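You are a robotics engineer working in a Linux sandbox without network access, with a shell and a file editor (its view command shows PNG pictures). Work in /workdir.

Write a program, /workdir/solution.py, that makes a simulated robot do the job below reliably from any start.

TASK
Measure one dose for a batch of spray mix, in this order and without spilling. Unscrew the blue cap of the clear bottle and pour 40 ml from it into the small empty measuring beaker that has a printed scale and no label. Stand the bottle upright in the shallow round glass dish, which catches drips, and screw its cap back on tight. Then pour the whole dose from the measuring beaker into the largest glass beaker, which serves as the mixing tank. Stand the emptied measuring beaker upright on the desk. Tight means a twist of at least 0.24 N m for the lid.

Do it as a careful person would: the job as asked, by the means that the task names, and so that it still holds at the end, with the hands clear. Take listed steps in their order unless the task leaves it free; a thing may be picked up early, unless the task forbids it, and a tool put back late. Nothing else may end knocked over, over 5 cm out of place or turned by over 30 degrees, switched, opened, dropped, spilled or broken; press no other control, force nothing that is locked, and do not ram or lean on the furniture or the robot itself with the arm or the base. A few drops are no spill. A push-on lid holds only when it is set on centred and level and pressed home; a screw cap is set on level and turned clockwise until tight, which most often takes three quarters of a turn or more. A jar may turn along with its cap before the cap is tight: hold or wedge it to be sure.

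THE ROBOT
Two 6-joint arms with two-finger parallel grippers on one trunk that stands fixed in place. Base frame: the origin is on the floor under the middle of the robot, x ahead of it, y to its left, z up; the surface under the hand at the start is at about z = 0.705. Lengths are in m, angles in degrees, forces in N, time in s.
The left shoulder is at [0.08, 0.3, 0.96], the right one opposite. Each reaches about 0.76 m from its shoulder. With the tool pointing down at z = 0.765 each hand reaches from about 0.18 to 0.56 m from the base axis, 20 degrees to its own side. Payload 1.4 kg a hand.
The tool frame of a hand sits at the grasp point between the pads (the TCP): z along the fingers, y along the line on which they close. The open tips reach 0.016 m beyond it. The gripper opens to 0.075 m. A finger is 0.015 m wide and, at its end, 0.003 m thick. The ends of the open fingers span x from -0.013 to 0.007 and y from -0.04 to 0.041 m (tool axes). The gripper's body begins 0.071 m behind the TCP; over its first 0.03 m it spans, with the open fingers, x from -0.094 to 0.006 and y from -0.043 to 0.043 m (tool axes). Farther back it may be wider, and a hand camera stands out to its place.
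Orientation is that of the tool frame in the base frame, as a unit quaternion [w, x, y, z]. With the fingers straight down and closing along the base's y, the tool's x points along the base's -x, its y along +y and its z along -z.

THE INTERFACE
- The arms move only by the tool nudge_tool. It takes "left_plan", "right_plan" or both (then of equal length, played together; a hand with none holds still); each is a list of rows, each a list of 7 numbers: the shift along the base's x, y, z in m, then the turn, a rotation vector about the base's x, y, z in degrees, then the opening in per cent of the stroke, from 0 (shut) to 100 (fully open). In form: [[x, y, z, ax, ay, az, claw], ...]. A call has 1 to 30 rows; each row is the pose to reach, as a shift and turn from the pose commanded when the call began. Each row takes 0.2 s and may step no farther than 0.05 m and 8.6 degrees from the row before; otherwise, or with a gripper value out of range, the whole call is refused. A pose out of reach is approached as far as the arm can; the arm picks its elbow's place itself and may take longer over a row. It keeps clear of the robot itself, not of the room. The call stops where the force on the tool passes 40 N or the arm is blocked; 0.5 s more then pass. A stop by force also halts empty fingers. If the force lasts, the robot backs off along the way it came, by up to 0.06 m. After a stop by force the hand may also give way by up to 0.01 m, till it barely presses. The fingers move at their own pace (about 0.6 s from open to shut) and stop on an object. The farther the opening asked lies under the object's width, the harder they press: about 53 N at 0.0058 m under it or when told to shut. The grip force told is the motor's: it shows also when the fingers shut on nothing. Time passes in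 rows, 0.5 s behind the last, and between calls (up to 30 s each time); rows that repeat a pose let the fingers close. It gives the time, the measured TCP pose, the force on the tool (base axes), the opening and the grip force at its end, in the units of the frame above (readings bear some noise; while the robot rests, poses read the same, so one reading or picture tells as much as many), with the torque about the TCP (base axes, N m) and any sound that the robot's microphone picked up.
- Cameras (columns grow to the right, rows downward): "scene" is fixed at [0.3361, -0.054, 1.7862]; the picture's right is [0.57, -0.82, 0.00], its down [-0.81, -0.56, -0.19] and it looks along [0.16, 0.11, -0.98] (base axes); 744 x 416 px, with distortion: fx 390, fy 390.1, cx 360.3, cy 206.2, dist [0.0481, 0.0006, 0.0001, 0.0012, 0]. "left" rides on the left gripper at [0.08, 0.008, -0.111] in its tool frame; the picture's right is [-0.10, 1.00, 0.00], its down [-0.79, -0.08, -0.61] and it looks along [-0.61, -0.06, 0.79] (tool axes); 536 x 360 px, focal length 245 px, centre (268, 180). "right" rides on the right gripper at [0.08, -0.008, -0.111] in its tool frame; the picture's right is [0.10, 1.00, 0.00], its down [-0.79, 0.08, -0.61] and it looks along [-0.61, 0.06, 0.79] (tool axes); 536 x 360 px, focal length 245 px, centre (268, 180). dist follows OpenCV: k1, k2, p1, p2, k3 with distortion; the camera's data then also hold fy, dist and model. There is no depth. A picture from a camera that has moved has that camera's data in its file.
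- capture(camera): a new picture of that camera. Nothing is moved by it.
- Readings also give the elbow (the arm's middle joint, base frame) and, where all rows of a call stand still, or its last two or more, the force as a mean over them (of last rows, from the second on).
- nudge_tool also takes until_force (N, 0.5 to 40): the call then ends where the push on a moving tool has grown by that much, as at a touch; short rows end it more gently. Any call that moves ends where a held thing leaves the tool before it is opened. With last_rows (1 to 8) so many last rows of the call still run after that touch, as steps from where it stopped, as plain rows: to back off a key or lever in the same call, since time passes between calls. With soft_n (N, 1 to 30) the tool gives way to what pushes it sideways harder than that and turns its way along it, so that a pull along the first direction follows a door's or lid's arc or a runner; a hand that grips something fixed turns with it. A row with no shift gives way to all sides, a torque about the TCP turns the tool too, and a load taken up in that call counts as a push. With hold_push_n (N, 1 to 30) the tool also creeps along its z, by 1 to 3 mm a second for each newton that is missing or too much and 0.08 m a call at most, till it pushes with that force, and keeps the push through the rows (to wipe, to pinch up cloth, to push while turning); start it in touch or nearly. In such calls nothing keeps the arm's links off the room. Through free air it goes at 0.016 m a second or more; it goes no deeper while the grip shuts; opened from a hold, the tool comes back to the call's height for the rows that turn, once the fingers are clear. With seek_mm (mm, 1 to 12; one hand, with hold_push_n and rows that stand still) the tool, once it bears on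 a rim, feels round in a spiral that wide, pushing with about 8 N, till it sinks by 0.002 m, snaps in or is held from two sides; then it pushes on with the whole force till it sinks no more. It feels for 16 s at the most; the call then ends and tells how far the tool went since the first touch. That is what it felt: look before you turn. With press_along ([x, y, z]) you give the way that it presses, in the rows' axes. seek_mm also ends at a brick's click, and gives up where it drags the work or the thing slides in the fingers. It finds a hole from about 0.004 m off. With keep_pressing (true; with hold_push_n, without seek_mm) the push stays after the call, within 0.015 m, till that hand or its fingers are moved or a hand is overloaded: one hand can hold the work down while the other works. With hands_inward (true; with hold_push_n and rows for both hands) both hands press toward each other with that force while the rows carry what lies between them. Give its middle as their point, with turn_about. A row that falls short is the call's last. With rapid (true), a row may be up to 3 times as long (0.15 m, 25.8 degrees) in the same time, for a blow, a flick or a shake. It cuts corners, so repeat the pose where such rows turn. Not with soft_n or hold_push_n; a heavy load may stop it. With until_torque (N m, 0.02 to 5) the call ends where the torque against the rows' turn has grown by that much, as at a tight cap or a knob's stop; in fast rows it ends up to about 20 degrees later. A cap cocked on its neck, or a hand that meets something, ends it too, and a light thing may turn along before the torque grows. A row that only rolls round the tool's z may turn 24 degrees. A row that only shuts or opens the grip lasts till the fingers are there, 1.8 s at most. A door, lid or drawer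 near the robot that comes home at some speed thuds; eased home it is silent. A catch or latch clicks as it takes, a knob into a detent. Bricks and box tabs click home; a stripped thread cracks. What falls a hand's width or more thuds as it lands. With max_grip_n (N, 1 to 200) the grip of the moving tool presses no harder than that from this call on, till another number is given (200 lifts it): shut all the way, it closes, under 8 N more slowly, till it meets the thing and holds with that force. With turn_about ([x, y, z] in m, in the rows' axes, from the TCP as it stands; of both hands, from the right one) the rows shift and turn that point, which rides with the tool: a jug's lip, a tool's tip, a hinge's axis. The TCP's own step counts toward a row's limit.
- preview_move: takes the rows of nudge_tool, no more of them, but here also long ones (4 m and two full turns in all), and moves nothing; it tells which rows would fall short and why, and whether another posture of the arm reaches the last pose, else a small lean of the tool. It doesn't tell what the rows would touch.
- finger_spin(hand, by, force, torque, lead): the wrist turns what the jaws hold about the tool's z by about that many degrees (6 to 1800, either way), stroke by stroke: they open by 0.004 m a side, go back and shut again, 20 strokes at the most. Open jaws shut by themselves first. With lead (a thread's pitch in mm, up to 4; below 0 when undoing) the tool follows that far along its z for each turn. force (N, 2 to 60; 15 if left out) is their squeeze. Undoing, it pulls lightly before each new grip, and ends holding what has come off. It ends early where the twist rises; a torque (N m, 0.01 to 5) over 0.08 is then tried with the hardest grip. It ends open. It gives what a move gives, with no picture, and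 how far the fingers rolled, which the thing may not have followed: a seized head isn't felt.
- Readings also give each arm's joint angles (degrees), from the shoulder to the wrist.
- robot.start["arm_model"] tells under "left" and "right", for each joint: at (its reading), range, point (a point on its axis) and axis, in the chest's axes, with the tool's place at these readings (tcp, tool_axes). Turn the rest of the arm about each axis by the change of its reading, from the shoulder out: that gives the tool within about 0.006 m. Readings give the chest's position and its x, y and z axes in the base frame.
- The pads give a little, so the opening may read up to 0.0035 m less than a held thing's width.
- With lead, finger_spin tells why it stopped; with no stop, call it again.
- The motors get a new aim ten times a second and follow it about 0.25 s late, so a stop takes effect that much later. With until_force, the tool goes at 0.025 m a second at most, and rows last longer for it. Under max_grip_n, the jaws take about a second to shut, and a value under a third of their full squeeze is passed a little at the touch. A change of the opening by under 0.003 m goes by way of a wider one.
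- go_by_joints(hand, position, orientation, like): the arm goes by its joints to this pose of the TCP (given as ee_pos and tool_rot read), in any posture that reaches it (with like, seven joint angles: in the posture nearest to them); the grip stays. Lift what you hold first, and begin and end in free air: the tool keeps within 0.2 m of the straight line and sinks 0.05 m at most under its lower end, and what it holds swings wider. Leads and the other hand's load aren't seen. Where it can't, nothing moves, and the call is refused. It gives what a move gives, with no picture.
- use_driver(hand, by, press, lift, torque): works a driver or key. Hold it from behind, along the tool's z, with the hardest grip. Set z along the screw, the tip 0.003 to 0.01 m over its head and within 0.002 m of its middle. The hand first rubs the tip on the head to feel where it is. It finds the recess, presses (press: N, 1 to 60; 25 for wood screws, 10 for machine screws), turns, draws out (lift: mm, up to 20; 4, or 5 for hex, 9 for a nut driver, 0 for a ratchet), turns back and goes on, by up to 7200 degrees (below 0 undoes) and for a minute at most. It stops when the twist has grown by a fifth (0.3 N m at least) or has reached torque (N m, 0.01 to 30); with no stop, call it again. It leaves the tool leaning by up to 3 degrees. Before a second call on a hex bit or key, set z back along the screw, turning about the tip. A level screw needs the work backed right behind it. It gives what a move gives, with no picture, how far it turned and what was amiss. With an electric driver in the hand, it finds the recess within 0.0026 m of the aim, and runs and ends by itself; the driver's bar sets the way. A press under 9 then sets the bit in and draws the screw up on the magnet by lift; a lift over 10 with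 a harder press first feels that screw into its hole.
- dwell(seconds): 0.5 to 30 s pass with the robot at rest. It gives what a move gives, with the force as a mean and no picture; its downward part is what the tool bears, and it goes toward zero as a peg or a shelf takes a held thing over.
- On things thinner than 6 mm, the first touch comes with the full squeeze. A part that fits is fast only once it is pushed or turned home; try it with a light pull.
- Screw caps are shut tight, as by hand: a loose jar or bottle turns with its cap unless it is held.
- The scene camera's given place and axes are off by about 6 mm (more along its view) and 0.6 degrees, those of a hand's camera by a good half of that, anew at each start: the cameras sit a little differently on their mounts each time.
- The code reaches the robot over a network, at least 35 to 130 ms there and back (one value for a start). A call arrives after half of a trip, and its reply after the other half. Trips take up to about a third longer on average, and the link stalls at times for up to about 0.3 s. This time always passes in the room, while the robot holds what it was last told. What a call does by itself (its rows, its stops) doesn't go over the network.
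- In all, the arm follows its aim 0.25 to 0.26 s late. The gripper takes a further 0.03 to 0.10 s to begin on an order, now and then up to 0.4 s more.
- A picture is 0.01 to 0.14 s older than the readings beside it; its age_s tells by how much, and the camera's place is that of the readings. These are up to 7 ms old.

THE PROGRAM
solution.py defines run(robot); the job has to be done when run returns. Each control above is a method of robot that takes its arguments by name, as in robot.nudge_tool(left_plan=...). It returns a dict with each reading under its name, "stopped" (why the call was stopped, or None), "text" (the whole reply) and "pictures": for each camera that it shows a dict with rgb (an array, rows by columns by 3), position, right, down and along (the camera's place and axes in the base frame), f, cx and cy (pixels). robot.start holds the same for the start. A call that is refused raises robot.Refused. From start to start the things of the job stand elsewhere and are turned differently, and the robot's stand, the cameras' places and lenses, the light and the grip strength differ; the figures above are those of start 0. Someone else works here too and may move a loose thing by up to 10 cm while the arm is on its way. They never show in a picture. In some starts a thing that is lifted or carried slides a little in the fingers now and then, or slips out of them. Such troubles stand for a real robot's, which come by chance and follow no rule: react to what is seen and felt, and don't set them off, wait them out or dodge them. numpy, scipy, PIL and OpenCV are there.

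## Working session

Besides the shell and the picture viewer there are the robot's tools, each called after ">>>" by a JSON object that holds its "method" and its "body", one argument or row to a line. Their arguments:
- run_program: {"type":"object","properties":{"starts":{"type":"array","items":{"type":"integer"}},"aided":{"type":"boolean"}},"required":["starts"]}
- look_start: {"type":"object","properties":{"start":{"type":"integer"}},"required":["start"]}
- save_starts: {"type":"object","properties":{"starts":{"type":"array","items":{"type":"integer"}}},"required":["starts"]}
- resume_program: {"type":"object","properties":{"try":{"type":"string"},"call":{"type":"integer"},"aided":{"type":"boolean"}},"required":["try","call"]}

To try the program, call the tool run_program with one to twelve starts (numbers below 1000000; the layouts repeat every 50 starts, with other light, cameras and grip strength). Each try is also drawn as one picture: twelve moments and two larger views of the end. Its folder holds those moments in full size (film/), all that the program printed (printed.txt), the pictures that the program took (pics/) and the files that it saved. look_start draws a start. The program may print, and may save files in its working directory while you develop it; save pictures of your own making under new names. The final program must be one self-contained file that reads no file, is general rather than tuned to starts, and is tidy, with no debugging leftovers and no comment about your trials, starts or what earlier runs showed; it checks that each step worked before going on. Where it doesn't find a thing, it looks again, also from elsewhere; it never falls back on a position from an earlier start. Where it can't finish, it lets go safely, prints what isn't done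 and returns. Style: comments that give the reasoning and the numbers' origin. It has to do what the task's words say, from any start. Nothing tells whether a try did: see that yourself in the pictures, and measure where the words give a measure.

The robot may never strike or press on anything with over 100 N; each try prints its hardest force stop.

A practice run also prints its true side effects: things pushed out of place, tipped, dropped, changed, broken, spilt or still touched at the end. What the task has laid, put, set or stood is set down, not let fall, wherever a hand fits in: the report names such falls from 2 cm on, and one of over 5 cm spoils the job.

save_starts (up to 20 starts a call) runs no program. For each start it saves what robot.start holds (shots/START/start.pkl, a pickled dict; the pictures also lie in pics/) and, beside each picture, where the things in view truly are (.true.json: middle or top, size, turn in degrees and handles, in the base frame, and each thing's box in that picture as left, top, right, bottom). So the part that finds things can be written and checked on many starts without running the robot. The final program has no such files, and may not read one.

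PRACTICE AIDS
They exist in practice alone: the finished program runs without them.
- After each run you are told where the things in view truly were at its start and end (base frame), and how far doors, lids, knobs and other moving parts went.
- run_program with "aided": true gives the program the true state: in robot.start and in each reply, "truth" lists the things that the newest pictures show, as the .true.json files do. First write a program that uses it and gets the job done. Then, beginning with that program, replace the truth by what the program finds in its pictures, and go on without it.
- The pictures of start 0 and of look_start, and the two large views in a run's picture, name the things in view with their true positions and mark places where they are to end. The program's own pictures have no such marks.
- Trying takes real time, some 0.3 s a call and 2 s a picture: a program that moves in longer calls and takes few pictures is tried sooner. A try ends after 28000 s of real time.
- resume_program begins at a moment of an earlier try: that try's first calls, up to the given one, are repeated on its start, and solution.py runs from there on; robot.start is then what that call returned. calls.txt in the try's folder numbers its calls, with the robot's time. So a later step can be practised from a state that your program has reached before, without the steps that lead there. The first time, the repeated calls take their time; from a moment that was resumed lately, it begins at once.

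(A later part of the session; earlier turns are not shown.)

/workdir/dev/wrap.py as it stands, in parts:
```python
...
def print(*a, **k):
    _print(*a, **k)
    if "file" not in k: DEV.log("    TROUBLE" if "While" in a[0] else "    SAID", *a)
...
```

>>> {"method": "run_program", "body": {
  "starts": [612,616,621,623,625,627,631,637,644,646,648,649]
}}

```text
start 612: the program ran to its end; ended at 264 s after 206 calls; force stops 1, the hardest at 51 N; side effects: petri dish was pushed out of place; picture: runs/033_start612/film.png
truly, at the start (base frame, m): working methanol bottle middle [0.417, -0.351, 0.771], turned 50.0 degrees; one hundred millilitre beaker middle [0.5, -0.02, 0.741], turned -90.0 degrees; petri dish middle [0.551, -0.127, 0.712], turned 17.0 degrees; large beaker middle [0.515, 0.265, 0.768], turned -86.0 degrees; preparation desk middle [0.75, 0.325, 0.354], turned -90.0 degrees; lid middle [0.417, -0.351, 0.833], turned 50.0 degrees; red-capped sample vial middle [0.67, 0.17, 0.725], turned -110.0 degrees; white bench wipe middle [0.694, 0.318, 0.708], its own corners [[0.62, 0.386, 0.708], [0.626, 0.249, 0.71], [0.764, 0.25, 0.708], [0.757, 0.388, 0.71]], 100% lying open; green-capped standard vial middle [0.67, 0.13, 0.725], turned -101.0 degrees; blank data disc middle [0.71, -0.25, 0.706], turned -107.0 degrees; sample vial middle [0.71, 0.17, 0.725], turned -72.0 degrees; white-capped blank vial middle [0.67, 0.09, 0.725], turned -74.0 degrees; sample vial middle [0.71, 0.15, 0.725], turned -85.0 degrees; solvent beaker middle [0.68, 0.52, 0.741], turned -90.0 degrees; sample vial middle [0.71, 0.13, 0.725], turned -98.0 degrees; vial rack of the day middle [0.69, 0.1, 0.714], turned -90.0 degrees
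truly, at the end (base frame, m): working methanol bottle middle [0.412, -0.394, 0.771], turned 37.0 degrees; one hundred millilitre beaker middle [0.498, -0.018, 0.741], turned -88.0 degrees; petri dish middle [0.633, -0.097, 0.712], turned -23.0 degrees; large beaker middle [0.515, 0.265, 0.768], turned -86.0 degrees; preparation desk middle [0.75, 0.325, 0.354], turned -90.0 degrees; lid middle [0.411, 0.385, 0.713], turned 121.0 degrees; solvent beaker middle [0.68, 0.52, 0.741], turned -90.0 degrees; white bench wipe middle [0.694, 0.318, 0.708], its own corners [[0.62, 0.386, 0.708], [0.626, 0.249, 0.71], [0.764, 0.25, 0.708], [0.757, 0.388, 0.71]], 100% lying open; red-capped sample vial middle [0.67, 0.17, 0.725], turned -110.0 degrees; green-capped standard vial middle [0.67, 0.13, 0.725], turned -101.0 degrees; blank data disc middle [0.71, -0.25, 0.706], turned -107.0 degrees; sample vial middle [0.71, 0.17, 0.725], turned -72.0 degrees; sample vial middle [0.71, 0.15, 0.725], turned -85.0 degrees; white-capped blank vial middle [0.67, 0.09, 0.725], turned -74.0 degrees; sample vial middle [0.71, 0.13, 0.725], turned -98.0 degrees; vial rack of the day middle [0.69, 0.1, 0.714], turned -90.0 degrees
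truly, parts that move: sniffer switch turns from -7 (shut) to 7 (open) degrees: -7 at the start, -7 to -7 on the way, -7 at the end; white chromatograph oven door turns from 0 (shut) to 100 (open) degrees: 0 at the start, 0 to 0 on the way, 0 at the end
While trying to pour 40 ml into the measuring beaker: the bottle slipped out of the right hand
The measuring beaker holds 39.0 ml.
While trying to stand the bottle in the dish: the right hand has no room at the dish
While trying to stand the bottle in the dish: the right hand has no room at the dish
While trying to stand the bottle in the dish: the right hand has no room at the dish
While trying to stand the bottle in the dish: the right hand has no room at the dish
While trying to stand the bottle in the dish: the right hand has no room at the dish
Not done: stand the bottle in the dish; screw the cap on tight; slide the dish back to its place; push a far dish back to its place; pour the dose into the tank; stand the measuring beaker on the desk.

start 616: the program ran to its end; ended at 351 s after 290 calls; force stops 0; side effects: none; picture: runs/033_start616/film.png
truly, at the start (base frame, m): working methanol bottle middle [0.409, -0.057, 0.771], turned 111.0 degrees; one hundred millilitre beaker middle [0.5, 0.03, 0.741], turned -90.0 degrees; petri dish middle [0.526, -0.236, 0.712], turned 106.0 degrees; large beaker middle [0.561, 0.191, 0.768], turned 9.0 degrees; preparation desk middle [0.75, 0.375, 0.354], turned -90.0 degrees; lid middle [0.409, -0.057, 0.833], turned 111.0 degrees; red-capped sample vial middle [0.67, 0.22, 0.725], turned -110.0 degrees; green-capped standard vial middle [0.67, 0.18, 0.725], turned -101.0 degrees; white bench wipe middle [0.694, 0.368, 0.708], its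 own corners [[0.62, 0.436, 0.708], [0.626, 0.299, 0.71], [0.764, 0.3, 0.708], [0.757, 0.438, 0.71]], 100% lying open; white-capped blank vial middle [0.67, 0.14, 0.725], turned -74.0 degrees; sample vial middle [0.71, 0.22, 0.725], turned -72.0 degrees; sample vial middle [0.71, 0.2, 0.725], turned -85.0 degrees; vial rack of the day middle [0.69, 0.15, 0.714], turned -90.0 degrees; sample vial middle [0.71, 0.18, 0.725], turned -98.0 degrees; blank data disc middle [0.71, -0.2, 0.706], turned -107.0 degrees; sample vial middle [0.71, 0.14, 0.725], turned -107.0 degrees
truly, at the end (base frame, m): working methanol bottle middle [0.529, -0.232, 0.775], turned 90.0 degrees; one hundred millilitre beaker middle [0.503, 0.025, 0.741], turned -95.0 degrees; petri dish middle [0.528, -0.225, 0.712], turned 108.0 degrees; large beaker middle [0.561, 0.191, 0.768], turned 8.0 degrees; preparation desk middle [0.75, 0.375, 0.354], turned -90.0 degrees; lid middle [0.529, -0.232, 0.837], turned 117.0 degrees
truly, parts that move: timer min key slides from 0 (shut) to 2 (open) mm: -0 at the start, -0 to -0 on the way, -0 at the end; timer start key slides from 0 (shut) to 2 (open) mm: -0 at the start, -0 to -0 on the way, -0 at the end; timer clear key slides from 0 (shut) to 2 (open) mm: -0 at the start, -0 to -0 on the way, -0 at the end; sniffer switch turns from -7 (shut) to 7 (open) degrees: -7 at the start, -7 to -7 on the way, -7 at the end
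The measuring beaker holds 42.1 ml.
The job is done.

start 621: the program ran to its end; ended at 392 s after 321 calls; force stops 0; side effects: none; picture: runs/033_start621/film.png
truly, at the start (base frame, m): working methanol bottle middle [0.363, -0.208, 0.771], turned -166.0 degrees; one hundred millilitre beaker middle [0.45, -0.02, 0.741], turned -90.0 degrees; petri dish middle [0.507, -0.175, 0.712], turned 94.0 degrees; large beaker middle [0.392, 0.152, 0.768], turned 134.0 degrees; preparation desk middle [0.7, 0.325, 0.354], turned -90.0 degrees; lid middle [0.363, -0.208, 0.833], turned -166.0 degrees; red-capped sample vial middle [0.62, 0.17, 0.725], turned -110.0 degrees; white bench wipe middle [0.644, 0.318, 0.708], its own corners [[0.57, 0.386, 0.708], [0.576, 0.249, 0.71], [0.714, 0.25, 0.708], [0.707, 0.388, 0.71]], 100% lying open; blank data disc middle [0.66, -0.25, 0.706], turned -107.0 degrees; green-capped standard vial middle [0.62, 0.13, 0.725], turned -101.0 degrees; sample vial middle [0.66, 0.17, 0.725], turned -72.0 degrees; sample vial middle [0.66, 0.15, 0.725], turned -85.0 degrees; white-capped blank vial middle [0.62, 0.09, 0.725], turned -74.0 degrees; sample vial middle [0.66, 0.13, 0.725], turned -98.0 degrees; solvent beaker middle [0.63, 0.52, 0.741], turned -90.0 degrees; vial rack of the day middle [0.64, 0.1, 0.714], turned -90.0 degrees
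truly, at the end (base frame, m): working methanol bottle middle [0.508, -0.164, 0.775], turned -171.0 degrees; one hundred millilitre beaker middle [0.457, -0.025, 0.741], turned -91.0 degrees; petri dish middle [0.501, -0.163, 0.712], turned 98.0 degrees; large beaker middle [0.392, 0.152, 0.768], turned 134.0 degrees; preparation desk middle [0.7, 0.325, 0.354], turned -90.0 degrees; lid middle [0.508, -0.164, 0.837], turned -156.0 degrees
truly, parts that move: sniffer switch turns from -7 (shut) to 7 (open) degrees: -7 at the start, -7 to -7 on the way, -7 at the end; timer start key slides from 0 (shut) to 2 (open) mm: -0 at the start, -0 to -0 on the way, -0 at the end; timer min key slides from 0 (shut) to 2 (open) mm: -0 at the start, -0 to -0 on the way, -0 at the end; timer clear key slides from 0 (shut) to 2 (open) mm: -0 at the start, -0 to -0 on the way, -0 at the end
The measuring beaker holds 39.6 ml.
The job is done.

start 623: the program ran to its end; ended at 361 s after 287 calls; force stops 0; side effects: none; picture: runs/033_start623/film.png
truly, at the start (base frame, m): working methanol bottle middle [0.533, -0.059, 0.771], turned -12.0 degrees; one hundred millilitre beaker middle [0.5, 0.03, 0.741], turned -90.0 degrees; petri dish middle [0.575, -0.223, 0.712], turned -96.0 degrees; large beaker middle [0.472, 0.271, 0.768], turned 5.0 degrees; preparation desk middle [0.75, 0.375, 0.354], turned -90.0 degrees; lid middle [0.533, -0.059, 0.833], turned -12.0 degrees; red-capped sample vial middle [0.67, 0.22, 0.725], turned -110.0 degrees; green-capped standard vial middle [0.67, 0.18, 0.725], turned -101.0 degrees; white bench wipe middle [0.694, 0.368, 0.708], its own corners [[0.62, 0.436, 0.708], [0.626, 0.299, 0.71], [0.764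, 0.3, 0.708], [0.757, 0.438, 0.71]], 100% lying open; white-capped blank vial middle [0.67, 0.14, 0.725], turned -74.0 degrees; sample vial middle [0.71, 0.22, 0.725], turned -72.0 degrees; sample vial middle [0.71, 0.2, 0.725], turned -85.0 degrees; vial rack of the day middle [0.69, 0.15, 0.714], turned -90.0 degrees; sample vial middle [0.71, 0.18, 0.725], turned -98.0 degrees; blank data disc middle [0.71, -0.2, 0.706], turned -107.0 degrees; sample vial middle [0.71, 0.14, 0.725], turned -107.0 degrees
truly, at the end (base frame, m): working methanol bottle middle [0.578, -0.217, 0.775], turned -31.0 degrees; one hundred millilitre beaker middle [0.505, 0.027, 0.741], turned -90.0 degrees; petri dish middle [0.574, -0.212, 0.712], turned -90.0 degrees; large beaker middle [0.472, 0.271, 0.768], turned 5.0 degrees; preparation desk middle [0.75, 0.375, 0.354], turned -90.0 degrees; lid middle [0.578, -0.217, 0.837], turned 3.0 degrees
truly, parts that move: timer start key slides from 0 (shut) to 2 (open) mm: -0 at the start, -0 to -0 on the way, -0 at the end; timer min key slides from 0 (shut) to 2 (open) mm: -0 at the start, -0 to -0 on the way, -0 at the end; timer clear key slides from 0 (shut) to 2 (open) mm: -0 at the start, -0 to -0 on the way, -0 at the end; sniffer switch turns from -7 (shut) to 7 (open) degrees: -7 at the start, -7 to -7 on the way, -7 at the end
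The measuring beaker holds 39.2 ml.
The job is done.

start 625: the program ran to its end; ended at 396 s after 315 calls; force stops 0; side effects: none; picture: runs/033_start625/film.png
truly, at the start (base frame, m): working methanol bottle middle [0.391, -0.342, 0.771], turned -76.0 degrees; one hundred millilitre beaker middle [0.45, -0.02, 0.741], turned -90.0 degrees; petri dish middle [0.526, -0.283, 0.712], turned 70.0 degrees; large beaker middle [0.383, 0.217, 0.768], turned 88.0 degrees; preparation desk middle [0.7, 0.325, 0.354], turned -90.0 degrees; lid middle [0.391, -0.342, 0.833], turned -76.0 degrees; white bench wipe middle [0.644, 0.318, 0.708], its own corners [[0.57, 0.386, 0.708], [0.576, 0.249, 0.71], [0.714, 0.25, 0.708], [0.707, 0.388, 0.71]], 100% lying open; red-capped sample vial middle [0.62, 0.17, 0.725], turned -110.0 degrees; blank data disc middle [0.66, -0.25, 0.706], turned -107.0 degrees; green-capped standard vial middle [0.62, 0.13, 0.725], turned -101.0 degrees; sample vial middle [0.66, 0.17, 0.725], turned -72.0 degrees; sample vial middle [0.66, 0.15, 0.725], turned -85.0 degrees; white-capped blank vial middle [0.62, 0.09, 0.725], turned -74.0 degrees; solvent beaker middle [0.63, 0.52, 0.741], turned -90.0 degrees; sample vial middle [0.66, 0.13, 0.725], turned -98.0 degrees; vial rack of the day middle [0.64, 0.1, 0.714], turned -90.0 degrees
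truly, at the end (base frame, m): working methanol bottle middle [0.531, -0.279, 0.775], turned -71.0 degrees; one hundred millilitre beaker middle [0.444, -0.015, 0.741], turned -87.0 degrees; petri dish middle [0.528, -0.272, 0.712], turned 77.0 degrees; large beaker middle [0.383, 0.217, 0.768], turned 88.0 degrees; preparation desk middle [0.7, 0.325, 0.354], turned -90.0 degrees; lid middle [0.531, -0.279, 0.837], turned -49.0 degrees
truly, parts that move: sniffer switch turns from -7 (shut) to 7 (open) degrees: -7 at the start, -7 to -7 on the way, -7 at the end; timer clear key slides from 0 (shut) to 2 (open) mm: -0 at the start, -0 to -0 on the way, -0 at the end; timer start key slides from 0 (shut) to 2 (open) mm: -0 at the start, -0 to -0 on the way, -0 at the end; timer min key slides from 0 (shut) to 2 (open) mm: -0 at the start, -0 to -0 on the way, -0 at the end
The measuring beaker holds 39.3 ml.
The job is done.

start 627: the program ran to its end; ended at 406 s after 352 calls; force stops 0; side effects: none; picture: runs/033_start627/film.png
truly, at the start (base frame, m): working methanol bottle middle [0.288, -0.222, 0.771], turned 157.0 degrees; one hundred millilitre beaker middle [0.4, -0.02, 0.741], turned -90.0 degrees; petri dish middle [0.512, -0.099, 0.712], turned -83.0 degrees; large beaker middle [0.352, 0.087, 0.768], turned -27.0 degrees; preparation desk middle [0.65, 0.325, 0.354], turned -90.0 degrees; lid middle [0.288, -0.222, 0.833], turned 157.0 degrees; white bench wipe middle [0.594, 0.318, 0.708], its own corners [[0.52, 0.386, 0.708], [0.526, 0.249, 0.71], [0.664, 0.25, 0.708], [0.657, 0.388, 0.71]], 100% lying open; red-capped sample vial middle [0.57, 0.17, 0.725], turned -110.0 degrees; blank data disc middle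 [0.61, -0.25, 0.706], turned -107.0 degrees; green-capped standard vial middle [0.57, 0.13, 0.725], turned -101.0 degrees; sample vial middle [0.61, 0.17, 0.725], turned -72.0 degrees; sample vial middle [0.61, 0.15, 0.725], turned -85.0 degrees; white-capped blank vial middle [0.57, 0.09, 0.725], turned -74.0 degrees; sample vial middle [0.61, 0.13, 0.725], turned -98.0 degrees; solvent beaker middle [0.58, 0.52, 0.741], turned -90.0 degrees; vial rack of the day middle [0.59, 0.1, 0.714], turned -90.0 degrees
truly, at the end (base frame, m): working methanol bottle middle [0.515, -0.092, 0.775], turned 158.0 degrees; one hundred millilitre beaker middle [0.4, -0.018, 0.741], turned -87.0 degrees; petri dish middle [0.508, -0.092, 0.712], turned -81.0 degrees; large beaker middle [0.352, 0.087, 0.768], turned -27.0 degrees; preparation desk middle [0.65, 0.325, 0.354], turned -90.0 degrees; solvent beaker middle [0.58, 0.52, 0.741], turned -90.0 degrees
truly, parts that move: timer min key slides from 0 (shut) to 2 (open) mm: -0 at the start, -0 to -0 on the way, -0 at the end
While trying to pour 40 ml into the measuring beaker: the left hand's camera does not find the bottle's neck over the beaker
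The measuring beaker holds 40.8 ml.
The job is done.

start 631: the program ran to its end; ended at 173 s after 135 calls; force stops 0; side effects: methanol bottle tipped; picture: runs/033_start631/film.png
truly, at the start (base frame, m): working methanol bottle middle [0.366, -0.33, 0.771], turned -11.0 degrees; one hundred millilitre beaker middle [0.45, -0.02, 0.741], turned -90.0 degrees; petri dish middle [0.536, -0.224, 0.712], turned -90.0 degrees; large beaker middle [0.441, 0.075, 0.768], turned 94.0 degrees; preparation desk middle [0.7, 0.325, 0.354], turned -90.0 degrees; lid middle [0.366, -0.33, 0.833], turned -11.0 degrees; white bench wipe middle [0.644, 0.318, 0.708], its own corners [[0.57, 0.386, 0.708], [0.576, 0.249, 0.71], [0.714, 0.25, 0.708], [0.707, 0.388, 0.71]], 100% lying open; red-capped sample vial middle [0.62, 0.17, 0.725], turned -110.0 degrees; blank data disc middle [0.66, -0.25, 0.706], turned -107.0 degrees; green-capped standard vial middle [0.62, 0.13, 0.725], turned -101.0 degrees; sample vial middle [0.66, 0.17, 0.725], turned -72.0 degrees; sample vial middle [0.66, 0.15, 0.725], turned -85.0 degrees; white-capped blank vial middle [0.62, 0.09, 0.725], turned -74.0 degrees; solvent beaker middle [0.63, 0.52, 0.741], turned -90.0 degrees; sample vial middle [0.66, 0.13, 0.725], turned -98.0 degrees; vial rack of the day middle [0.64, 0.1, 0.714], turned -90.0 degrees
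truly, at the end (base frame, m): working methanol bottle middle [0.375, -0.148, 0.738], turned 16.0 degrees; one hundred millilitre beaker middle [0.45, -0.02, 0.741], turned -90.0 degrees; petri dish middle [0.536, -0.224, 0.712], turned -90.0 degrees; large beaker middle [0.441, 0.075, 0.768], turned 94.0 degrees; preparation desk middle [0.7, 0.325, 0.354], turned -90.0 degrees; lid middle [0.358, -0.089, 0.738], turned 16.0 degrees
truly, parts that move: sniffer switch turns from -7 (shut) to 7 (open) degrees: -7 at the start, -7 to -7 on the way, -7 at the end; timer clear key slides from 0 (shut) to 2 (open) mm: -0 at the start, -0 to -0 on the way, -0 at the end
While trying to unscrew the cap: the bottle slipped out of the right hand
While trying to unscrew the cap: the right hand's camera does not find the bottle
While trying to unscrew the cap: the right hand's camera does not find the bottle
While trying to unscrew the cap: the right hand's camera does not find the bottle
While trying to unscrew the cap: the right hand's camera does not find the bottle
Not done: unscrew the cap; pour 40 ml into the measuring beaker; stand the bottle in the dish; screw the cap on tight; slide the dish back to its place; push a far dish back to its place; pour the dose into the tank; stand the measuring beaker on the desk.

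start 637: the program ran to its end; ended at 402 s after 353 calls; force stops 0; side effects: none; picture: runs/033_start637/film.png
truly, at the start (base frame, m): working methanol bottle middle [0.391, -0.103, 0.771], turned -162.0 degrees; one hundred millilitre beaker middle [0.45, -0.02, 0.741], turned -90.0 degrees; petri dish middle [0.542, -0.123, 0.712], turned 168.0 degrees; large beaker middle [0.46, 0.187, 0.768], turned 74.0 degrees; preparation desk middle [0.7, 0.325, 0.354], turned -90.0 degrees; lid middle [0.391, -0.103, 0.833], turned -162.0 degrees; white bench wipe middle [0.644, 0.318, 0.708], its own corners [[0.57, 0.386, 0.708], [0.576, 0.249, 0.71], [0.714, 0.25, 0.708], [0.707, 0.388, 0.71]], 100% lying open; red-capped sample vial middle [0.62, 0.17, 0.725], turned -110.0 degrees; blank data disc middle [0.66, -0.25, 0.706], turned -107.0 degrees; green-capped standard vial middle [0.62, 0.13, 0.725], turned -101.0 degrees; sample vial middle [0.66, 0.17, 0.725], turned -72.0 degrees; sample vial middle [0.66, 0.15, 0.725], turned -85.0 degrees; white-capped blank vial middle [0.62, 0.09, 0.725], turned -74.0 degrees; solvent beaker middle [0.63, 0.52, 0.741], turned -90.0 degrees; sample vial middle [0.66, 0.13, 0.725], turned -98.0 degrees; vial rack of the day middle [0.64, 0.1, 0.714], turned -90.0 degrees
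truly, at the end (base frame, m): working methanol bottle middle [0.541, -0.112, 0.775], turned -173.0 degrees; one hundred millilitre beaker middle [0.453, -0.022, 0.741], turned -89.0 degrees; petri dish middle [0.534, -0.111, 0.712], turned 176.0 degrees; large beaker middle [0.46, 0.187, 0.768], turned 74.0 degrees; preparation desk middle [0.7, 0.325, 0.354], turned -90.0 degrees
truly, parts that move: timer min key slides from 0 (shut) to 2 (open) mm: -0 at the start, -0 to -0 on the way, -0 at the end; timer start key slides from 0 (shut) to 2 (open) mm: -0 at the start, -0 to -0 on the way, -0 at the end
The measuring beaker holds 38.6 ml.
The job is done.

start 644: the program ran to its end; ended at 897 s after 636 calls; force stops 0; side effects: none; picture: runs/033_start644/film.png
truly, at the start (base frame, m): working methanol bottle middle [0.671, -0.349, 0.771], turned -46.0 degrees; one hundred millilitre beaker middle [0.615, -0.12, 0.741], turned -45.0 degrees; petri dish middle [0.753, -0.179, 0.712], turned -25.0 degrees; large beaker middle [0.406, -0.01, 0.768], turned 4.0 degrees; preparation desk middle [0.548, 0.301, 0.354], turned -45.0 degrees; solvent beaker middle [0.361, 0.389, 0.741], turned -45.0 degrees; white bench wipe middle [0.513, 0.255, 0.708], its own corners [[0.413, 0.252, 0.708], [0.514, 0.159, 0.71], [0.61, 0.257, 0.708], [0.509, 0.35, 0.71]], 100% lying open; lid middle [0.671, -0.349, 0.833], turned -46.0 degrees; red-capped sample vial middle [0.601, 0.134, 0.725], turned -65.0 degrees; sample vial middle [0.629, 0.163, 0.725], turned -27.0 degrees; crimper jaw middle [0.467, 0.608, 0.838], slid to -0.0 (shut 0.0, open 0.027); sample vial middle [0.643, 0.148, 0.725], turned -40.0 degrees; green-capped standard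 vial middle [0.629, 0.106, 0.725], turned -56.0 degrees; solvent dispenser middle [0.649, 0.466, 0.835], turned -45.0 degrees; sample vial middle [0.658, 0.134, 0.725], turned -53.0 degrees; dispenser plunger middle [0.672, 0.488, 1.007], slid to -0.0 (shut 0.0, open 0.028)
truly, at the end (base frame, m): working methanol bottle middle [0.753, -0.177, 0.775], turned 29.0 degrees; one hundred millilitre beaker middle [0.419, 0.12, 0.741], turned 44.0 degrees; petri dish middle [0.747, -0.172, 0.712], turned -32.0 degrees; large beaker middle [0.406, -0.009, 0.768], turned 4.0 degrees; preparation desk middle [0.548, 0.301, 0.354], turned -45.0 degrees; white bench wipe middle [0.513, 0.255, 0.708], its own corners [[0.413, 0.252, 0.708], [0.514, 0.159, 0.71], [0.61, 0.257, 0.708], [0.509, 0.35, 0.71]], 100% lying open; red-capped sample vial middle [0.601, 0.134, 0.725], turned -65.0 degrees; green-capped standard vial middle [0.629, 0.106, 0.725], turned -56.0 degrees; sample vial middle [0.629, 0.163, 0.725], turned -27.0 degrees; sample vial middle [0.643, 0.148, 0.725], turned -40.0 degrees; sample vial middle [0.658, 0.134, 0.725], turned -53.0 degrees; white-capped blank vial middle [0.658, 0.078, 0.725], turned -29.0 degrees; solvent beaker middle [0.361, 0.389, 0.741], turned -45.0 degrees; vial rack of the day middle [0.665, 0.099, 0.714], turned -45.0 degrees; sample vial middle [0.686, 0.106, 0.725], turned -62.0 degrees; sample vial middle [0.7, 0.092, 0.725], turned -25.0 degrees
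truly, parts that move: crimper jaw slides from 0 (shut) to 27 (open) mm: -0 at the start, -0 to -0 on the way, -0 at the end; dispenser plunger slides from 0 (shut) to 28 (open) mm: -0 at the start, -0 to -0 on the way, -0 at the end; block temperature dial turns from 0 (shut) to 120 (open) degrees: 0 at the start, 0 to 0 on the way, 0 at the end; crimper lever turns from 0 (shut) to 60 (open) degrees: -0 at the start, -0 to -0 on the way, -0 at the end; timer min key slides from 0 (shut) to 2 (open) mm: -0 at the start, -0 to -0 on the way, -0 at the end
The measuring beaker holds 41.8 ml.
While trying to stand the measuring beaker on the desk: the measuring beaker was not empty
While trying to stand the measuring beaker on the desk: the measuring beaker was not empty
While trying to stand the measuring beaker on the desk: the measuring beaker was not empty
While trying to stand the measuring beaker on the desk: the measuring beaker was not empty
While trying to stand the measuring beaker on the desk: the measuring beaker was not empty
Not done: stand the measuring beaker on the desk.

start 646: the program ran to its end; ended at 369 s after 280 calls; force stops 0; side effects: water jug tipped; spilled 35 ml or g; water jug was pushed out of place; something was spilt; picture: runs/033_start646/film.png
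truly, at the start (base frame, m): working methanol bottle middle [0.472, -0.127, 0.771], turned -77.0 degrees; one hundred millilitre beaker middle [0.5, -0.02, 0.741], turned -90.0 degrees; petri dish middle [0.538, -0.25, 0.712], turned -151.0 degrees; large beaker middle [0.51, 0.228, 0.768], turned -154.0 degrees; preparation desk middle [0.75, 0.325, 0.354], turned -90.0 degrees; lid middle [0.472, -0.127, 0.833], turned -77.0 degrees; red-capped sample vial middle [0.67, 0.17, 0.725], turned -110.0 degrees; white bench wipe middle [0.694, 0.318, 0.708], its own corners [[0.62, 0.386, 0.708], [0.626, 0.249, 0.71], [0.764, 0.25, 0.708], [0.757, 0.388, 0.71]], 100% lying open; green-capped standard vial middle [0.67, 0.13, 0.725], turned -101.0 degrees; blank data disc middle [0.71, -0.25, 0.706], turned -107.0 degrees; sample vial middle [0.71, 0.17, 0.725], turned -72.0 degrees; white-capped blank vial middle [0.67, 0.09, 0.725], turned -74.0 degrees; sample vial middle [0.71, 0.15, 0.725], turned -85.0 degrees; solvent beaker middle [0.68, 0.52, 0.741], turned -90.0 degrees; sample vial middle [0.71, 0.13, 0.725], turned -98.0 degrees; vial rack of the day middle [0.69, 0.1, 0.714], turned -90.0 degrees
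truly, at the end (base frame, m): working methanol bottle middle [0.548, -0.244, 0.775], turned -94.0 degrees; one hundred millilitre beaker middle [0.497, -0.022, 0.741], turned -93.0 degrees; petri dish middle [0.544, -0.238, 0.712], turned -150.0 degrees; large beaker middle [0.495, 0.12, 0.75], turned 171.0 degrees; preparation desk middle [0.75, 0.325, 0.354], turned -90.0 degrees; lid middle [0.548, -0.244, 0.837], turned -67.0 degrees
truly, parts that move: sniffer switch turns from -7 (shut) to 7 (open) degrees: -7 at the start, -7 to -7 on the way, -7 at the end; timer min key slides from 0 (shut) to 2 (open) mm: -0 at the start, -0 to -0 on the way, -0 at the end; timer start key slides from 0 (shut) to 2 (open) mm: -0 at the start, -0 to -0 on the way, -0 at the end; timer clear key slides from 0 (shut) to 2 (open) mm: -0 at the start, -0 to -0 on the way, -0 at the end
The measuring beaker holds 38.6 ml.
The job is done.

start 648: the program ran to its end; ended at 393 s after 351 calls; force stops 0; side effects: none; picture: runs/033_start648/film.png
truly, at the start (base frame, m): working methanol bottle middle [0.438, -0.258, 0.771], turned 166.0 degrees; one hundred millilitre beaker middle [0.5, -0.02, 0.741], turned -90.0 degrees; petri dish middle [0.572, -0.277, 0.712], turned 105.0 degrees; large beaker middle [0.516, 0.28, 0.768], turned -148.0 degrees; preparation desk middle [0.75, 0.325, 0.354], turned -90.0 degrees; lid middle [0.438, -0.258, 0.833], turned 166.0 degrees; red-capped sample vial middle [0.67, 0.17, 0.725], turned -110.0 degrees; white bench wipe middle [0.694, 0.318, 0.708], its own corners [[0.62, 0.386, 0.708], [0.626, 0.249, 0.71], [0.764, 0.25, 0.708], [0.757, 0.388, 0.71]], 100% lying open; green-capped standard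 vial middle [0.67, 0.13, 0.725], turned -101.0 degrees; blank data disc middle [0.71, -0.25, 0.706], turned -107.0 degrees; sample vial middle [0.71, 0.17, 0.725], turned -72.0 degrees; white-capped blank vial middle [0.67, 0.09, 0.725], turned -74.0 degrees; sample vial middle [0.71, 0.15, 0.725], turned -85.0 degrees; solvent beaker middle [0.68, 0.52, 0.741], turned -90.0 degrees; sample vial middle [0.71, 0.13, 0.725], turned -98.0 degrees; vial rack of the day middle [0.69, 0.1, 0.714], turned -90.0 degrees
truly, at the end (base frame, m): working methanol bottle middle [0.576, -0.268, 0.775], turned 157.0 degrees; one hundred millilitre beaker middle [0.505, -0.018, 0.741], turned -89.0 degrees; petri dish middle [0.572, -0.262, 0.712], turned 114.0 degrees; large beaker middle [0.516, 0.28, 0.768], turned -148.0 degrees; preparation desk middle [0.75, 0.325, 0.354], turned -90.0 degrees; lid middle [0.576, -0.268, 0.837], turned 146.0 degrees
truly, parts that move: timer clear key slides from 0 (shut) to 2 (open) mm: -0 at the start, -0 to -0 on the way, -0 at the end; timer start key slides from 0 (shut) to 2 (open) mm: -0 at the start, -0 to -0 on the way, -0 at the end; timer min key slides from 0 (shut) to 2 (open) mm: -0 at the start, -0 to -0 on the way, -0 at the end; sniffer switch turns from -7 (shut) to 7 (open) degrees: -7 at the start, -7 to -7 on the way, -7 at the end
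The measuring beaker holds 39.3 ml.
The job is done.

start 649: the program ran to its end; ended at 374 s after 327 calls; force stops 0; side effects: none; picture: runs/033_start649/film.png
truly, at the start (base frame, m): working methanol bottle middle [0.384, -0.083, 0.771], turned -82.0 degrees; one hundred millilitre beaker middle [0.45, 0.03, 0.741], turned -90.0 degrees; petri dish middle [0.458, -0.289, 0.712], turned -102.0 degrees; large beaker middle [0.502, 0.304, 0.768], turned -35.0 degrees; preparation desk middle [0.7, 0.375, 0.354], turned -90.0 degrees; lid middle [0.384, -0.083, 0.833], turned -82.0 degrees; red-capped sample vial middle [0.62, 0.22, 0.725], turned -110.0 degrees; green-capped standard vial middle [0.62, 0.18, 0.725], turned -101.0 degrees; white bench wipe middle [0.644, 0.368, 0.708], its own corners [[0.57, 0.436, 0.708], [0.576, 0.299, 0.71], [0.714, 0.3, 0.708], [0.707, 0.438, 0.71]], 100% lying open; white-capped blank vial middle [0.62, 0.14, 0.725], turned -74.0 degrees; sample vial middle [0.66, 0.22, 0.725], turned -72.0 degrees; sample vial middle [0.66, 0.2, 0.725], turned -85.0 degrees; sample vial middle [0.66, 0.18, 0.725], turned -98.0 degrees; vial rack of the day middle [0.64, 0.15, 0.714], turned -90.0 degrees; blank data disc middle [0.66, -0.2, 0.706], turned -107.0 degrees; sample vial middle [0.66, 0.14, 0.725], turned -107.0 degrees
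truly, at the end (base frame, m): working methanol bottle middle [0.458, -0.283, 0.775], turned -119.0 degrees; one hundred millilitre beaker middle [0.453, 0.025, 0.741], turned -90.0 degrees; petri dish middle [0.46, -0.277, 0.712], turned -104.0 degrees; large beaker middle [0.502, 0.304, 0.768], turned -36.0 degrees; preparation desk middle [0.7, 0.375, 0.354], turned -90.0 degrees; lid middle [0.458, -0.283, 0.837], turned -94.0 degrees; white chromatograph oven door middle [0.357, -0.803, 0.957], turned to 0.0 degrees (shut 0.0, open 100.0)
truly, parts that move: white chromatograph oven door turns from 0 (shut) to 100 (open) degrees: 0 at the start, 0 to 0 on the way, 0 at the end; timer min key slides from 0 (shut) to 2 (open) mm: -0 at the start, -0 to -0 on the way, -0 at the end; sniffer switch turns from -7 (shut) to 7 (open) degrees: -7 at the start, -7 to -7 on the way, -7 at the end; timer start key slides from 0 (shut) to 2 (open) mm: -0 at the start, -0 to -0 on the way, -0 at the end; timer clear key slides from 0 (shut) to 2 (open) mm: -0 at the start, -0 to -0 on the way, -0 at the end
The measuring beaker holds 39.6 ml.
The job is done.
```

```bash
cd /workdir; python - <<'E'
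import cv2,numpy as np,glob
def sheet(run,fs,out,cols=4):
    ims=[]
    for f in fs:
        im=cv2.imread(f)
        im=cv2.resize(im,(480,322)) if 'scene' in f else cv2.resize(im[::-1,::-1].copy(),(480,322))
        cv2.putText(im,run+' '+f.split('/')[-1][:-4],(3,14),0,0.5,(0,0,255),1); ims.append(im)
    while len(ims)%cols: ims.append(ims[0]*0)
    cv2.imwrite(out,np.vstack([np.hstack(ims[i:i+cols]) for i in range(0,len(ims),cols)]))
g=lambda r: sorted(glob.glob('runs/033_start%s/pics/*.png'%r))
sheet('646',g(646)[-8:],'pics/f646.png')
a=g(644); print([f.split('/')[-1][:-4] for f in a[-45:]])
sheet('644',a[-8:],'pics/f644.png')
print([f.split('/')[-1][:-4] for f in g(631)]); print([f.split('/')[-1][:-4] for f in g(612)])
E
tail -48 runs/033_start646/calls.txt | tr '\n' ';'; echo; grep -v "nudge_tool$\|capture$" runs/033_start612/calls.txt runs/033_start631/calls.txt | head; sed -n 1262,1368p solution.py; sed -n 1399,1470p solution.py;  sed -n 1795,1837p solution.py; sed -n 1964,1989p solution.py
```

```text
['407_left', '410_left', '421_right', '424_right', '437_scene', '438_scene', '441_right', '444_right', '446_right', '458_scene', '459_scene', '462_left', '465_left', '472_left', '474_left', '493_left', '495_scene', '498_left', '500_left', '508_left', '510_left', '531_left', '533_scene', '536_left', '538_left', '545_left', '548_left', '572_left', '574_scene', '577_left', '580_left', '586_left', '588_left', '608_left', '610_scene', '613_left', '615_left', '621_left', '623_left', '644_left', '646_scene', '649_left', '651_left', '658_left', '660_left']
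['000_left', '000_right', '000_scene', '002_left', '003_right', '004_scene', '008_right', '011_right', '015_right', '017_right', '019_right', '032_scene', '035_right', '038_scene', '041_right', '044_scene', '047_right', '050_scene', '053_right', '056_scene', '059_right', '062_scene', '068_right', '070_scene', '073_right', '076_scene', '079_right', '082_scene', '085_right', '088_scene', '091_right', '094_scene', '100_right', '102_scene', '105_right', '108_scene', '111_right', '114_scene', '117_right', '119_scene', '122_right', '124_scene', '129_right', '132_scene', '135_right', '137_scene', '140_right', '142_scene', '145_right', '147_scene', '150_right', '152_scene']
['000_left', '000_right', '000_scene', '002_left', '003_right', '004_scene', '008_right', '011_right', '015_right', '018_right', '021_right', '038_right', '041_right', '046_left', '049_left', '053_left', '056_left', '063_left', '065_left', '073_left', '075_left', '082_left', '084_left', '092_left', '094_left', '101_left', '103_left', '107_left', '109_left', '113_scene', '117_left', '130_scene', '133_right', '137_right', '140_right', '142_right', '144_right', '145_scene', '148_left', '151_scene', '154_left', '159_right', '163_left', '166_left', '168_left', '171_left', '175_left', '178_left', '182_left', '185_left', '189_left', '192_left', '196_left', '199_left', '204_right', '208_scene', '209_scene', '210_scene', '211_scene', '212_scene']
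233 294.8 s nudge_tool;234 296.7 s nudge_tool;235 297.5 s nudge_tool;236 298.3 s nudge_tool;237 299.4 s nudge_tool;238 300.8 s nudge_tool;239 302.4 s nudge_tool;240 305.9 s nudge_tool;241 306.0 s capture;242 306.4 s capture;243 310.2 s nudge_tool;244 311.5 s nudge_tool;245 311.6 s capture;246 314.0 s nudge_tool;247 314.1 s capture;248 316.6 s nudge_tool;249 317.5 s nudge_tool;250 318.3 s nudge_tool;251 319.9 s nudge_tool;252 321.9 s nudge_tool;253 322.9 s nudge_tool;254 326.5 s nudge_tool;255 327.3 s nudge_tool;256 328.6 s nudge_tool;257 328.7 s capture;258 331.6 s nudge_tool;259 331.7 s capture;260 334.1 s nudge_tool;261 338.0 s nudge_tool;262 340.0 s nudge_tool;263 342.3 s nudge_tool;264 346.3 s nudge_tool;265 350.5 s nudge_tool;266 351.9 s nudge_tool;267 352.8 s nudge_tool;268 353.6 s nudge_tool;269 354.4 s nudge_tool;270 355.3 s nudge_tool;271 356.1 s nudge_tool;272 357.1 s nudge_tool;273 358.2 s nudge_tool;274 359.2 s nudge_tool;275 360.7 s nudge_tool;276 361.5 s nudge_tool;277 362.5 s nudge_tool;278 364.0 s nudge_tool;279 364.1 s capture;280 368.5 s nudge_tool;
        self.lost = None  # how a vessel slipped from a hand, until it has been looked for

    # ------------------------------------------------------------------------------------------- finding

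    def scene(self):
        view = View(self.robot.capture(camera="scene")["pictures"]["scene"])
        if self.scene_error is not None:
            view.position += self.scene_error
        return view

    def learn_scene_error(self, error):
        """The scene camera is off alike for all things, and a hand's camera from close by much less."""
        self.scene_error = error
        self.feet.update({name: foot + error for name, foot in self.feet.items()})
        self.desk.front += self.desk.axes[0] @ error
        self.desk.back += self.desk.axes[0] @ error
        if self.dish_origin is not None:
            self.dish_origin = self.dish_origin + error

    def survey(self):
        """Takes both arms out of the way, finds the four things from above and sees where the hand cameras sit."""
        arms, desk = (self.left, self.right), self.desk
        starts = [arm.pose for arm in arms]
        paths = [[blend(arm.pose, arm.aside, share) for share in np.linspace(0.1, 1, 10)] for arm in arms]
        plans = {arm.hand + "_plan": arm.rows(path, arm.pose) for arm, path in zip(arms, paths)}
        reply = self.robot.nudge_tool(**plans)
        for arm, start, path in zip(arms, starts, paths):
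            arm.book(reply, start, path[-1])
            picture = self.robot.capture(camera=arm.hand)["pictures"][arm.hand]
            arm.camera = camera_place(arm.hand, [self.robot.start["pictures"][arm.hand], picture])
        view = self.scene()
        desk.axes, desk.front = front_edge(view)
        self.feet.clear()
        for name in ("bottle", "dish", "tank", "beaker"):
            found = self.sightings(view, name)
            self.feet[name] = found[0] if found else self.search_by_hand(name)
        inward, leftward = desk.axes @ np.transpose(list(self.feet.values()))
        desk.back = max(self.feet["beaker"] @ desk.axes[0] + 0.15, inward.max() + 0.075)  # other things lie behind
        desk.wall = min(Desk.WALL_Y, leftward.min() - 0.28)

    def sightings(self, view, name, near=None):
        """Where the scene camera shows a thing within the hands' reach; near an earlier place, if it has one."""
        def possible(foot):
            others = [(other, at) for other, at in self.feet.items() if other != name and near is None]
            free = all(apart(foot, at) > STACKS[other][0][0] + 0.5 * STACKS[name][0][0] for other, at in others)
            reaches = {"tank": dict(left=0.7), "beaker": dict(left=0.73, right=0.68)}.get(name, dict(right=0.75))
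            reached = all(apart(foot, arm_base(hand)) < reach for hand, reach in reaches.items())
            # The job's things are laid out before the rest, within 0.3 of the desk's edge.
            likely = self.desk.depth(foot) < 0.33 if near is None else apart(foot, near) < SHOVE + 0.03
            return free and reached and likely and self.desk.depth(foot) > -0.005
        if name == "bottle" and self.capped:
            found = blue_blobs(view, DESK + MOUTH_HEIGHT)
        else:
            places = [np.array([0.5 + x, y, DESK]) for x, y in grid(0.6, 0.04) if abs(x) < 0.3]
            found = Lines(view).from_above(name, [place for place in places if possible(place)])
            # Seen from above, an empty beaker has the desk's colour, and one with a sample in it hasn't.
            colour = cv2.blur(tint(view.rgb), (5, 5))
            plain = np.median(sample(colour, view.pixels([at for at in places if 0 < self.desk.depth(at) < 0.4])))
            found = [foot for foot in found if name != "beaker" or
                     sample(colour, view.pixels([foot, foot + 0.015 * UP, foot + 0.03 * UP])).min() > plain - 0.1]
            # The arms are full of lines, which may pass for glass.
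            found = [foot for foot in found if not self.desk.hides(view.position, foot + STACKS[name][-1][1] * UP)]
        return [on_desk(foot) for foot in found if possible(foot)]

    def find_from_above(self, view, name, near=None):
        found = self.sightings(view, name, near)
        if not found:
            raise Trouble(f"the {name} is not to be seen")
        self.feet[name] = found[0]

    def clear_view(self, seeker=None):
        """Takes the arms out of the scene camera's way; one that holds a vessel goes only if it is the seeker."""
        for arm in sorted((self.left, self.right), key=lambda arm: arm is not seeker):
            if (arm is seeker or not arm.holds_vessel) and apart(arm.pose[0], arm.aside[0]) > 0.03:
                self.desk.travel(arm, arm.aside)

    def glance(self, *names):
        """Notes where these things stand now, as far as the scene camera has them in view."""
        view = self.scene()
        for name in names:
            self.feet[name] = (self.sightings(view, name, self.feet[name]) + [self.feet[name]])[0]

    def look_again(self, arm, name, known):
        """Looks from above around where a thing was last known to be."""
        self.clear_view(arm)
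        self.feet[name] = known
        self.glance(name)

    def search_by_hand(self, name):
        """Looks the desk over patch by patch with an empty hand's camera, from above the tallest of the things."""
        arm, desk = self.left if name in ("tank", "beaker") else self.right, self.desk
        sight = unit(np.array([0.0, -0.4, 1.0])) @ CAMERA_AXES[arm.hand]  # to a part of the picture beyond the fingers
        for x, y in itertools.product((0.2, 0.08), {"beaker": (0.0,), "tank": (0.12, 0.28)}.get(name, (-0.15, -0.33))):
            ahead = np.array([0.45, 0.0, DESK])
            self.feet[name] = spot = ahead + np.array([x - desk.depth(ahead), y]) @ desk.axes
            turns = [tool_frame(heading, lean) for heading in range(0, 360, 30) for lean in (-15, -35, -55)]
            poses = [(spot - R @ (distance * sight + arm.camera), R) for R in turns for distance in (0.34, 0.4)]
            pose = roomiest([(0.1 * (pose[0][2] - DESK - 0.17), pose) for pose in poses if pose[0][2] > DESK + 0.17],
                            lambda pose: desk.room(arm, [pose], desk.posts(), desk.other_arm(arm)))
            if pose is not None:
                desk.travel(arm, pose)
                arm.wait(1.1)
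                seen = self.see_bottle(arm.look()) if name == "bottle" else self.see_glass(arm.look(), name)
                desk.travel(arm, arm.aside)
                if seen is not None:
                    return on_desk(seen[0])
        raise Trouble(f"the {name} is not to be seen")
    def stale(self, pose):
        """The dislike of looking once more from near where nothing showed."""
        camera = pose[0] + pose[1] @ CAMERA_PLACE["left"]
        return sum(max(0.0, 0.02 - 0.17 * np.linalg.norm(camera - old)) for old in self.blind)

    def approach(self, arm, name, plan, see):
        """Goes to where the plan looks at a thing from, until it is seen where the plan took it to be.

        plan() gives a choice that begins with that pose, see(view) the thing's foot and axis or None.
        """
        known = self.feet[name]
        for _ in range(5):
            choice = plan()
            if choice is None:
                self.look_again(arm, name, known)
                raise Trouble(f"the {arm.hand} hand has no room at the {name}")
            self.desk.travel(arm, choice[0])
            arm.settle(choice[0], 0.008, 1)
            arm.wait(1.1)  # the soft links swing on after the motors have stopped
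            view = arm.look()
            seen = see(view)
            if seen is None:
                self.blind.append(view.position)
                self.look_again(arm, name, known)
                continue
            self.blind.clear()
            moved = apart(seen[0], self.feet[name])
            if self.scene_error is None and apart(seen[0], known) < 0.033:  # any farther, it has been moved
                self.learn_scene_error(flat(seen[0] - known))
            self.feet[name] = seen[0]
            if moved < 0.04:
                return choice, view, seen[1]
        raise Trouble(f"the {arm.hand} hand's camera does not find the {name}")

    # ------------------------------------------------------------------------------------------ carrying

    @staticmethod
    def raise_load(arm):
        if arm.held_point()[2] < DESK + 0.6 * CARRY_HEIGHT:
            arm.lift(CARRY_HEIGHT)

    def carry(self, arm, spot, heading):
        """Brings the held thing upright over a spot."""
        self.raise_load(arm)
        goal = arm.held.standing(on_desk(spot) + CARRY_HEIGHT * UP, heading)
        self.desk.travel(arm, goal)
        arm.settle(goal, 0.004, 2)

    def put_down(self, arm, surface=DESK):
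        arm.lower_to_touch(arm.pose[0][2] + surface - arm.held_point()[2])
        self.feet[arm.held.name] = arm.held_point()

    def let_go(self, arm):
        """Opens the hand round a thing that stands, and draws it up clear of it."""
        name = arm.held.name
        self.feet[name] = arm.held_point()
        arm.relax(0.004)
        arm.open()
        self.withdraw(arm, name)

    def withdraw(self, arm, name):
        """The open fingers go up and, as far as room and reach call for it, back along the thing's sides."""
        p, R = arm.pose
        posts, other = self.desk.posts(ignore=[name]), self.desk.other_arm(arm)
        clear = max(self.feet[name][2] + STACKS[name][-1][1] + 0.05 - p[2], 0.025)
        for up, backs, within in ((0.025, (0.0, 0.02, 0.04), 0.006), (clear, (0.02, 0.04, 0.06), 0.015)):
            options = [(0.15 * back, (p + up * UP - back * toward(arm.heading), R)) for back in backs]
            pose = roomiest(options, lambda pose: self.desk.room(arm, [pose], posts, other), least=-0.02)
            arm.settle(pose or options[-1][1], within, 2, 2 * within)

    # ---------------------------------------------------------------------------------------- the bottle

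    def stand_in_dish(self):
        """Finds the dish with the camera of the hand that carries the bottle, and lowers the bottle into it."""
        right, desk = self.right, self.desk
        if self.in_dish:
            return
        self.take_bottle()

        def plan():
            dish, posts = on_desk(self.feet["dish"]), desk.posts(ignore=["dish"])
            heading = roomiest(self.bottle_headings(dish), lambda h: desk.room(
                right, [right.held.standing(dish + z * UP, h) for z in (DISH_FLOOR, CARRY_HEIGHT)], posts, NOTHING))
            if heading is None:
                return None
            # From here the camera has the dish in view beside the bottle.
            posts, other = desk.posts(), desk.other_arm(right)
            options = [(0.0002 * abs(abs(side) - 60) + 0.05 * (z - 0.05) + 0.15 * (0.17 - distance),
                        right.held.standing(dish - distance * toward(heading + side) + z * UP, heading))
                       for side in (-75, -60, -45, 45, 60, 75) for distance in (0.17, 0.14, 0.11) for z in (0.05, 0.1)]
            pose = roomiest([(dislike + self.stale(pose), pose) for dislike, pose in options],
                            lambda pose: desk.room(right, [pose], posts, other))
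            return None if pose is None else (pose, heading)
        self.raise_load(right)
        (_, heading), _, _ = self.approach(right, "dish", plan, lambda view: self.see_glass(view, "dish"))
        self.check_bottle_in_hand()
        for _ in range(2):
            # The bottle has 9 mm to spare on each side; the dish shows through it as long as it hangs above.
            above = right.held.standing(self.feet["dish"] + 0.03 * UP, heading)
            desk.travel(right, above)
            right.settle(above, 0.003, 2)
            seen = self.see_glass(right.look(), "dish", 0.02)
            if seen is None:
                raise Trouble("the dish is not under the bottle")
            self.feet["dish"] = seen[0]
            if apart(seen[0], right.held_point()) < 0.008:
                break
        inward = -0.002 * toward(bearing("right", self.feet["dish"]))  # the hand drifts outward as it sinks
        right.settle(right.held.standing(self.feet["dish"] + inward + 0.025 * UP, heading), 0.002, 2)
        self.put_down(right, self.feet["dish"][2] + DISH_FLOOR)
        # Its rounded heel may have caught on the rim. Stirred under 2 N more, it slips in.
        p, R = right.pose
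        right.play([(p + 0.007 * (toward(azimuth) * (azimuth < 720) - UP), R) for azimuth in range(0, 721, 60)])
        self.in_dish, self.dish_home = True, self.dish_home or (right.held_point(), right.heading)

    @staticmethod
    def beaker_tipped(held, rim, heading, azimuth, tilt):
        """The lip is as low as the beaker's own wall allows, and so far in that it is still over the tank if the
        beaker slides through the fingers till its flare stops it, which is 22 mm."""
        wall = min(0.072 * np.cos(np.radians(tilt)), 0.040 / np.tan(np.radians(max(tilt, 1))))
        lip = rim + (0.024 + max(0.0, wall)) * UP - 0.008 * toward(azimuth)
        return held.pouring(lip, heading, azimuth, tilt, 0.072, 0.025)

    def plan_emptying(self, arm, held):
        """A pose that shows the tank, the heading and the azimuth to tip toward, and the room that this has."""
        desk, foot = self.desk, on_desk(self.feet["tank"])
        rim, posts, other = foot + TANK_HEIGHT * UP, desk.posts(ignore=["beaker"]), desk.other_arm(arm)
        beside = desk.posts(ignore=["beaker", "tank"])

        def room(way):
            poses = [self.beaker_tipped(held, rim, *way, tilt) for tilt in (120, 105, 85, 60, 30, 0)]
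            return desk.room(arm, poses, posts, other, WIDTHS["beaker"], held, beside)
        # Tipped partly forward, the beaker pours clear of the lower finger.
        ahead = bearing(arm.hand, foot)
        ways = [(0.00002 * abs(offset) + 0.0001 * abs(abs(between) - 35), (ahead + offset, ahead + offset + between))
                for offset in range(-90, 91, 15) for between in (-35, 35, -20, 20, -50, 50)]
        way = roomiest(ways, room, enough=0.02)
        if way is None:
            return None
        # The camera looks level. Tipped by 28 degrees, far from spilling, it has the tank below and beside the beaker.
        wanted, options = np.vstack([circle(rim, UP, 0.05, 8), foot]), []
```

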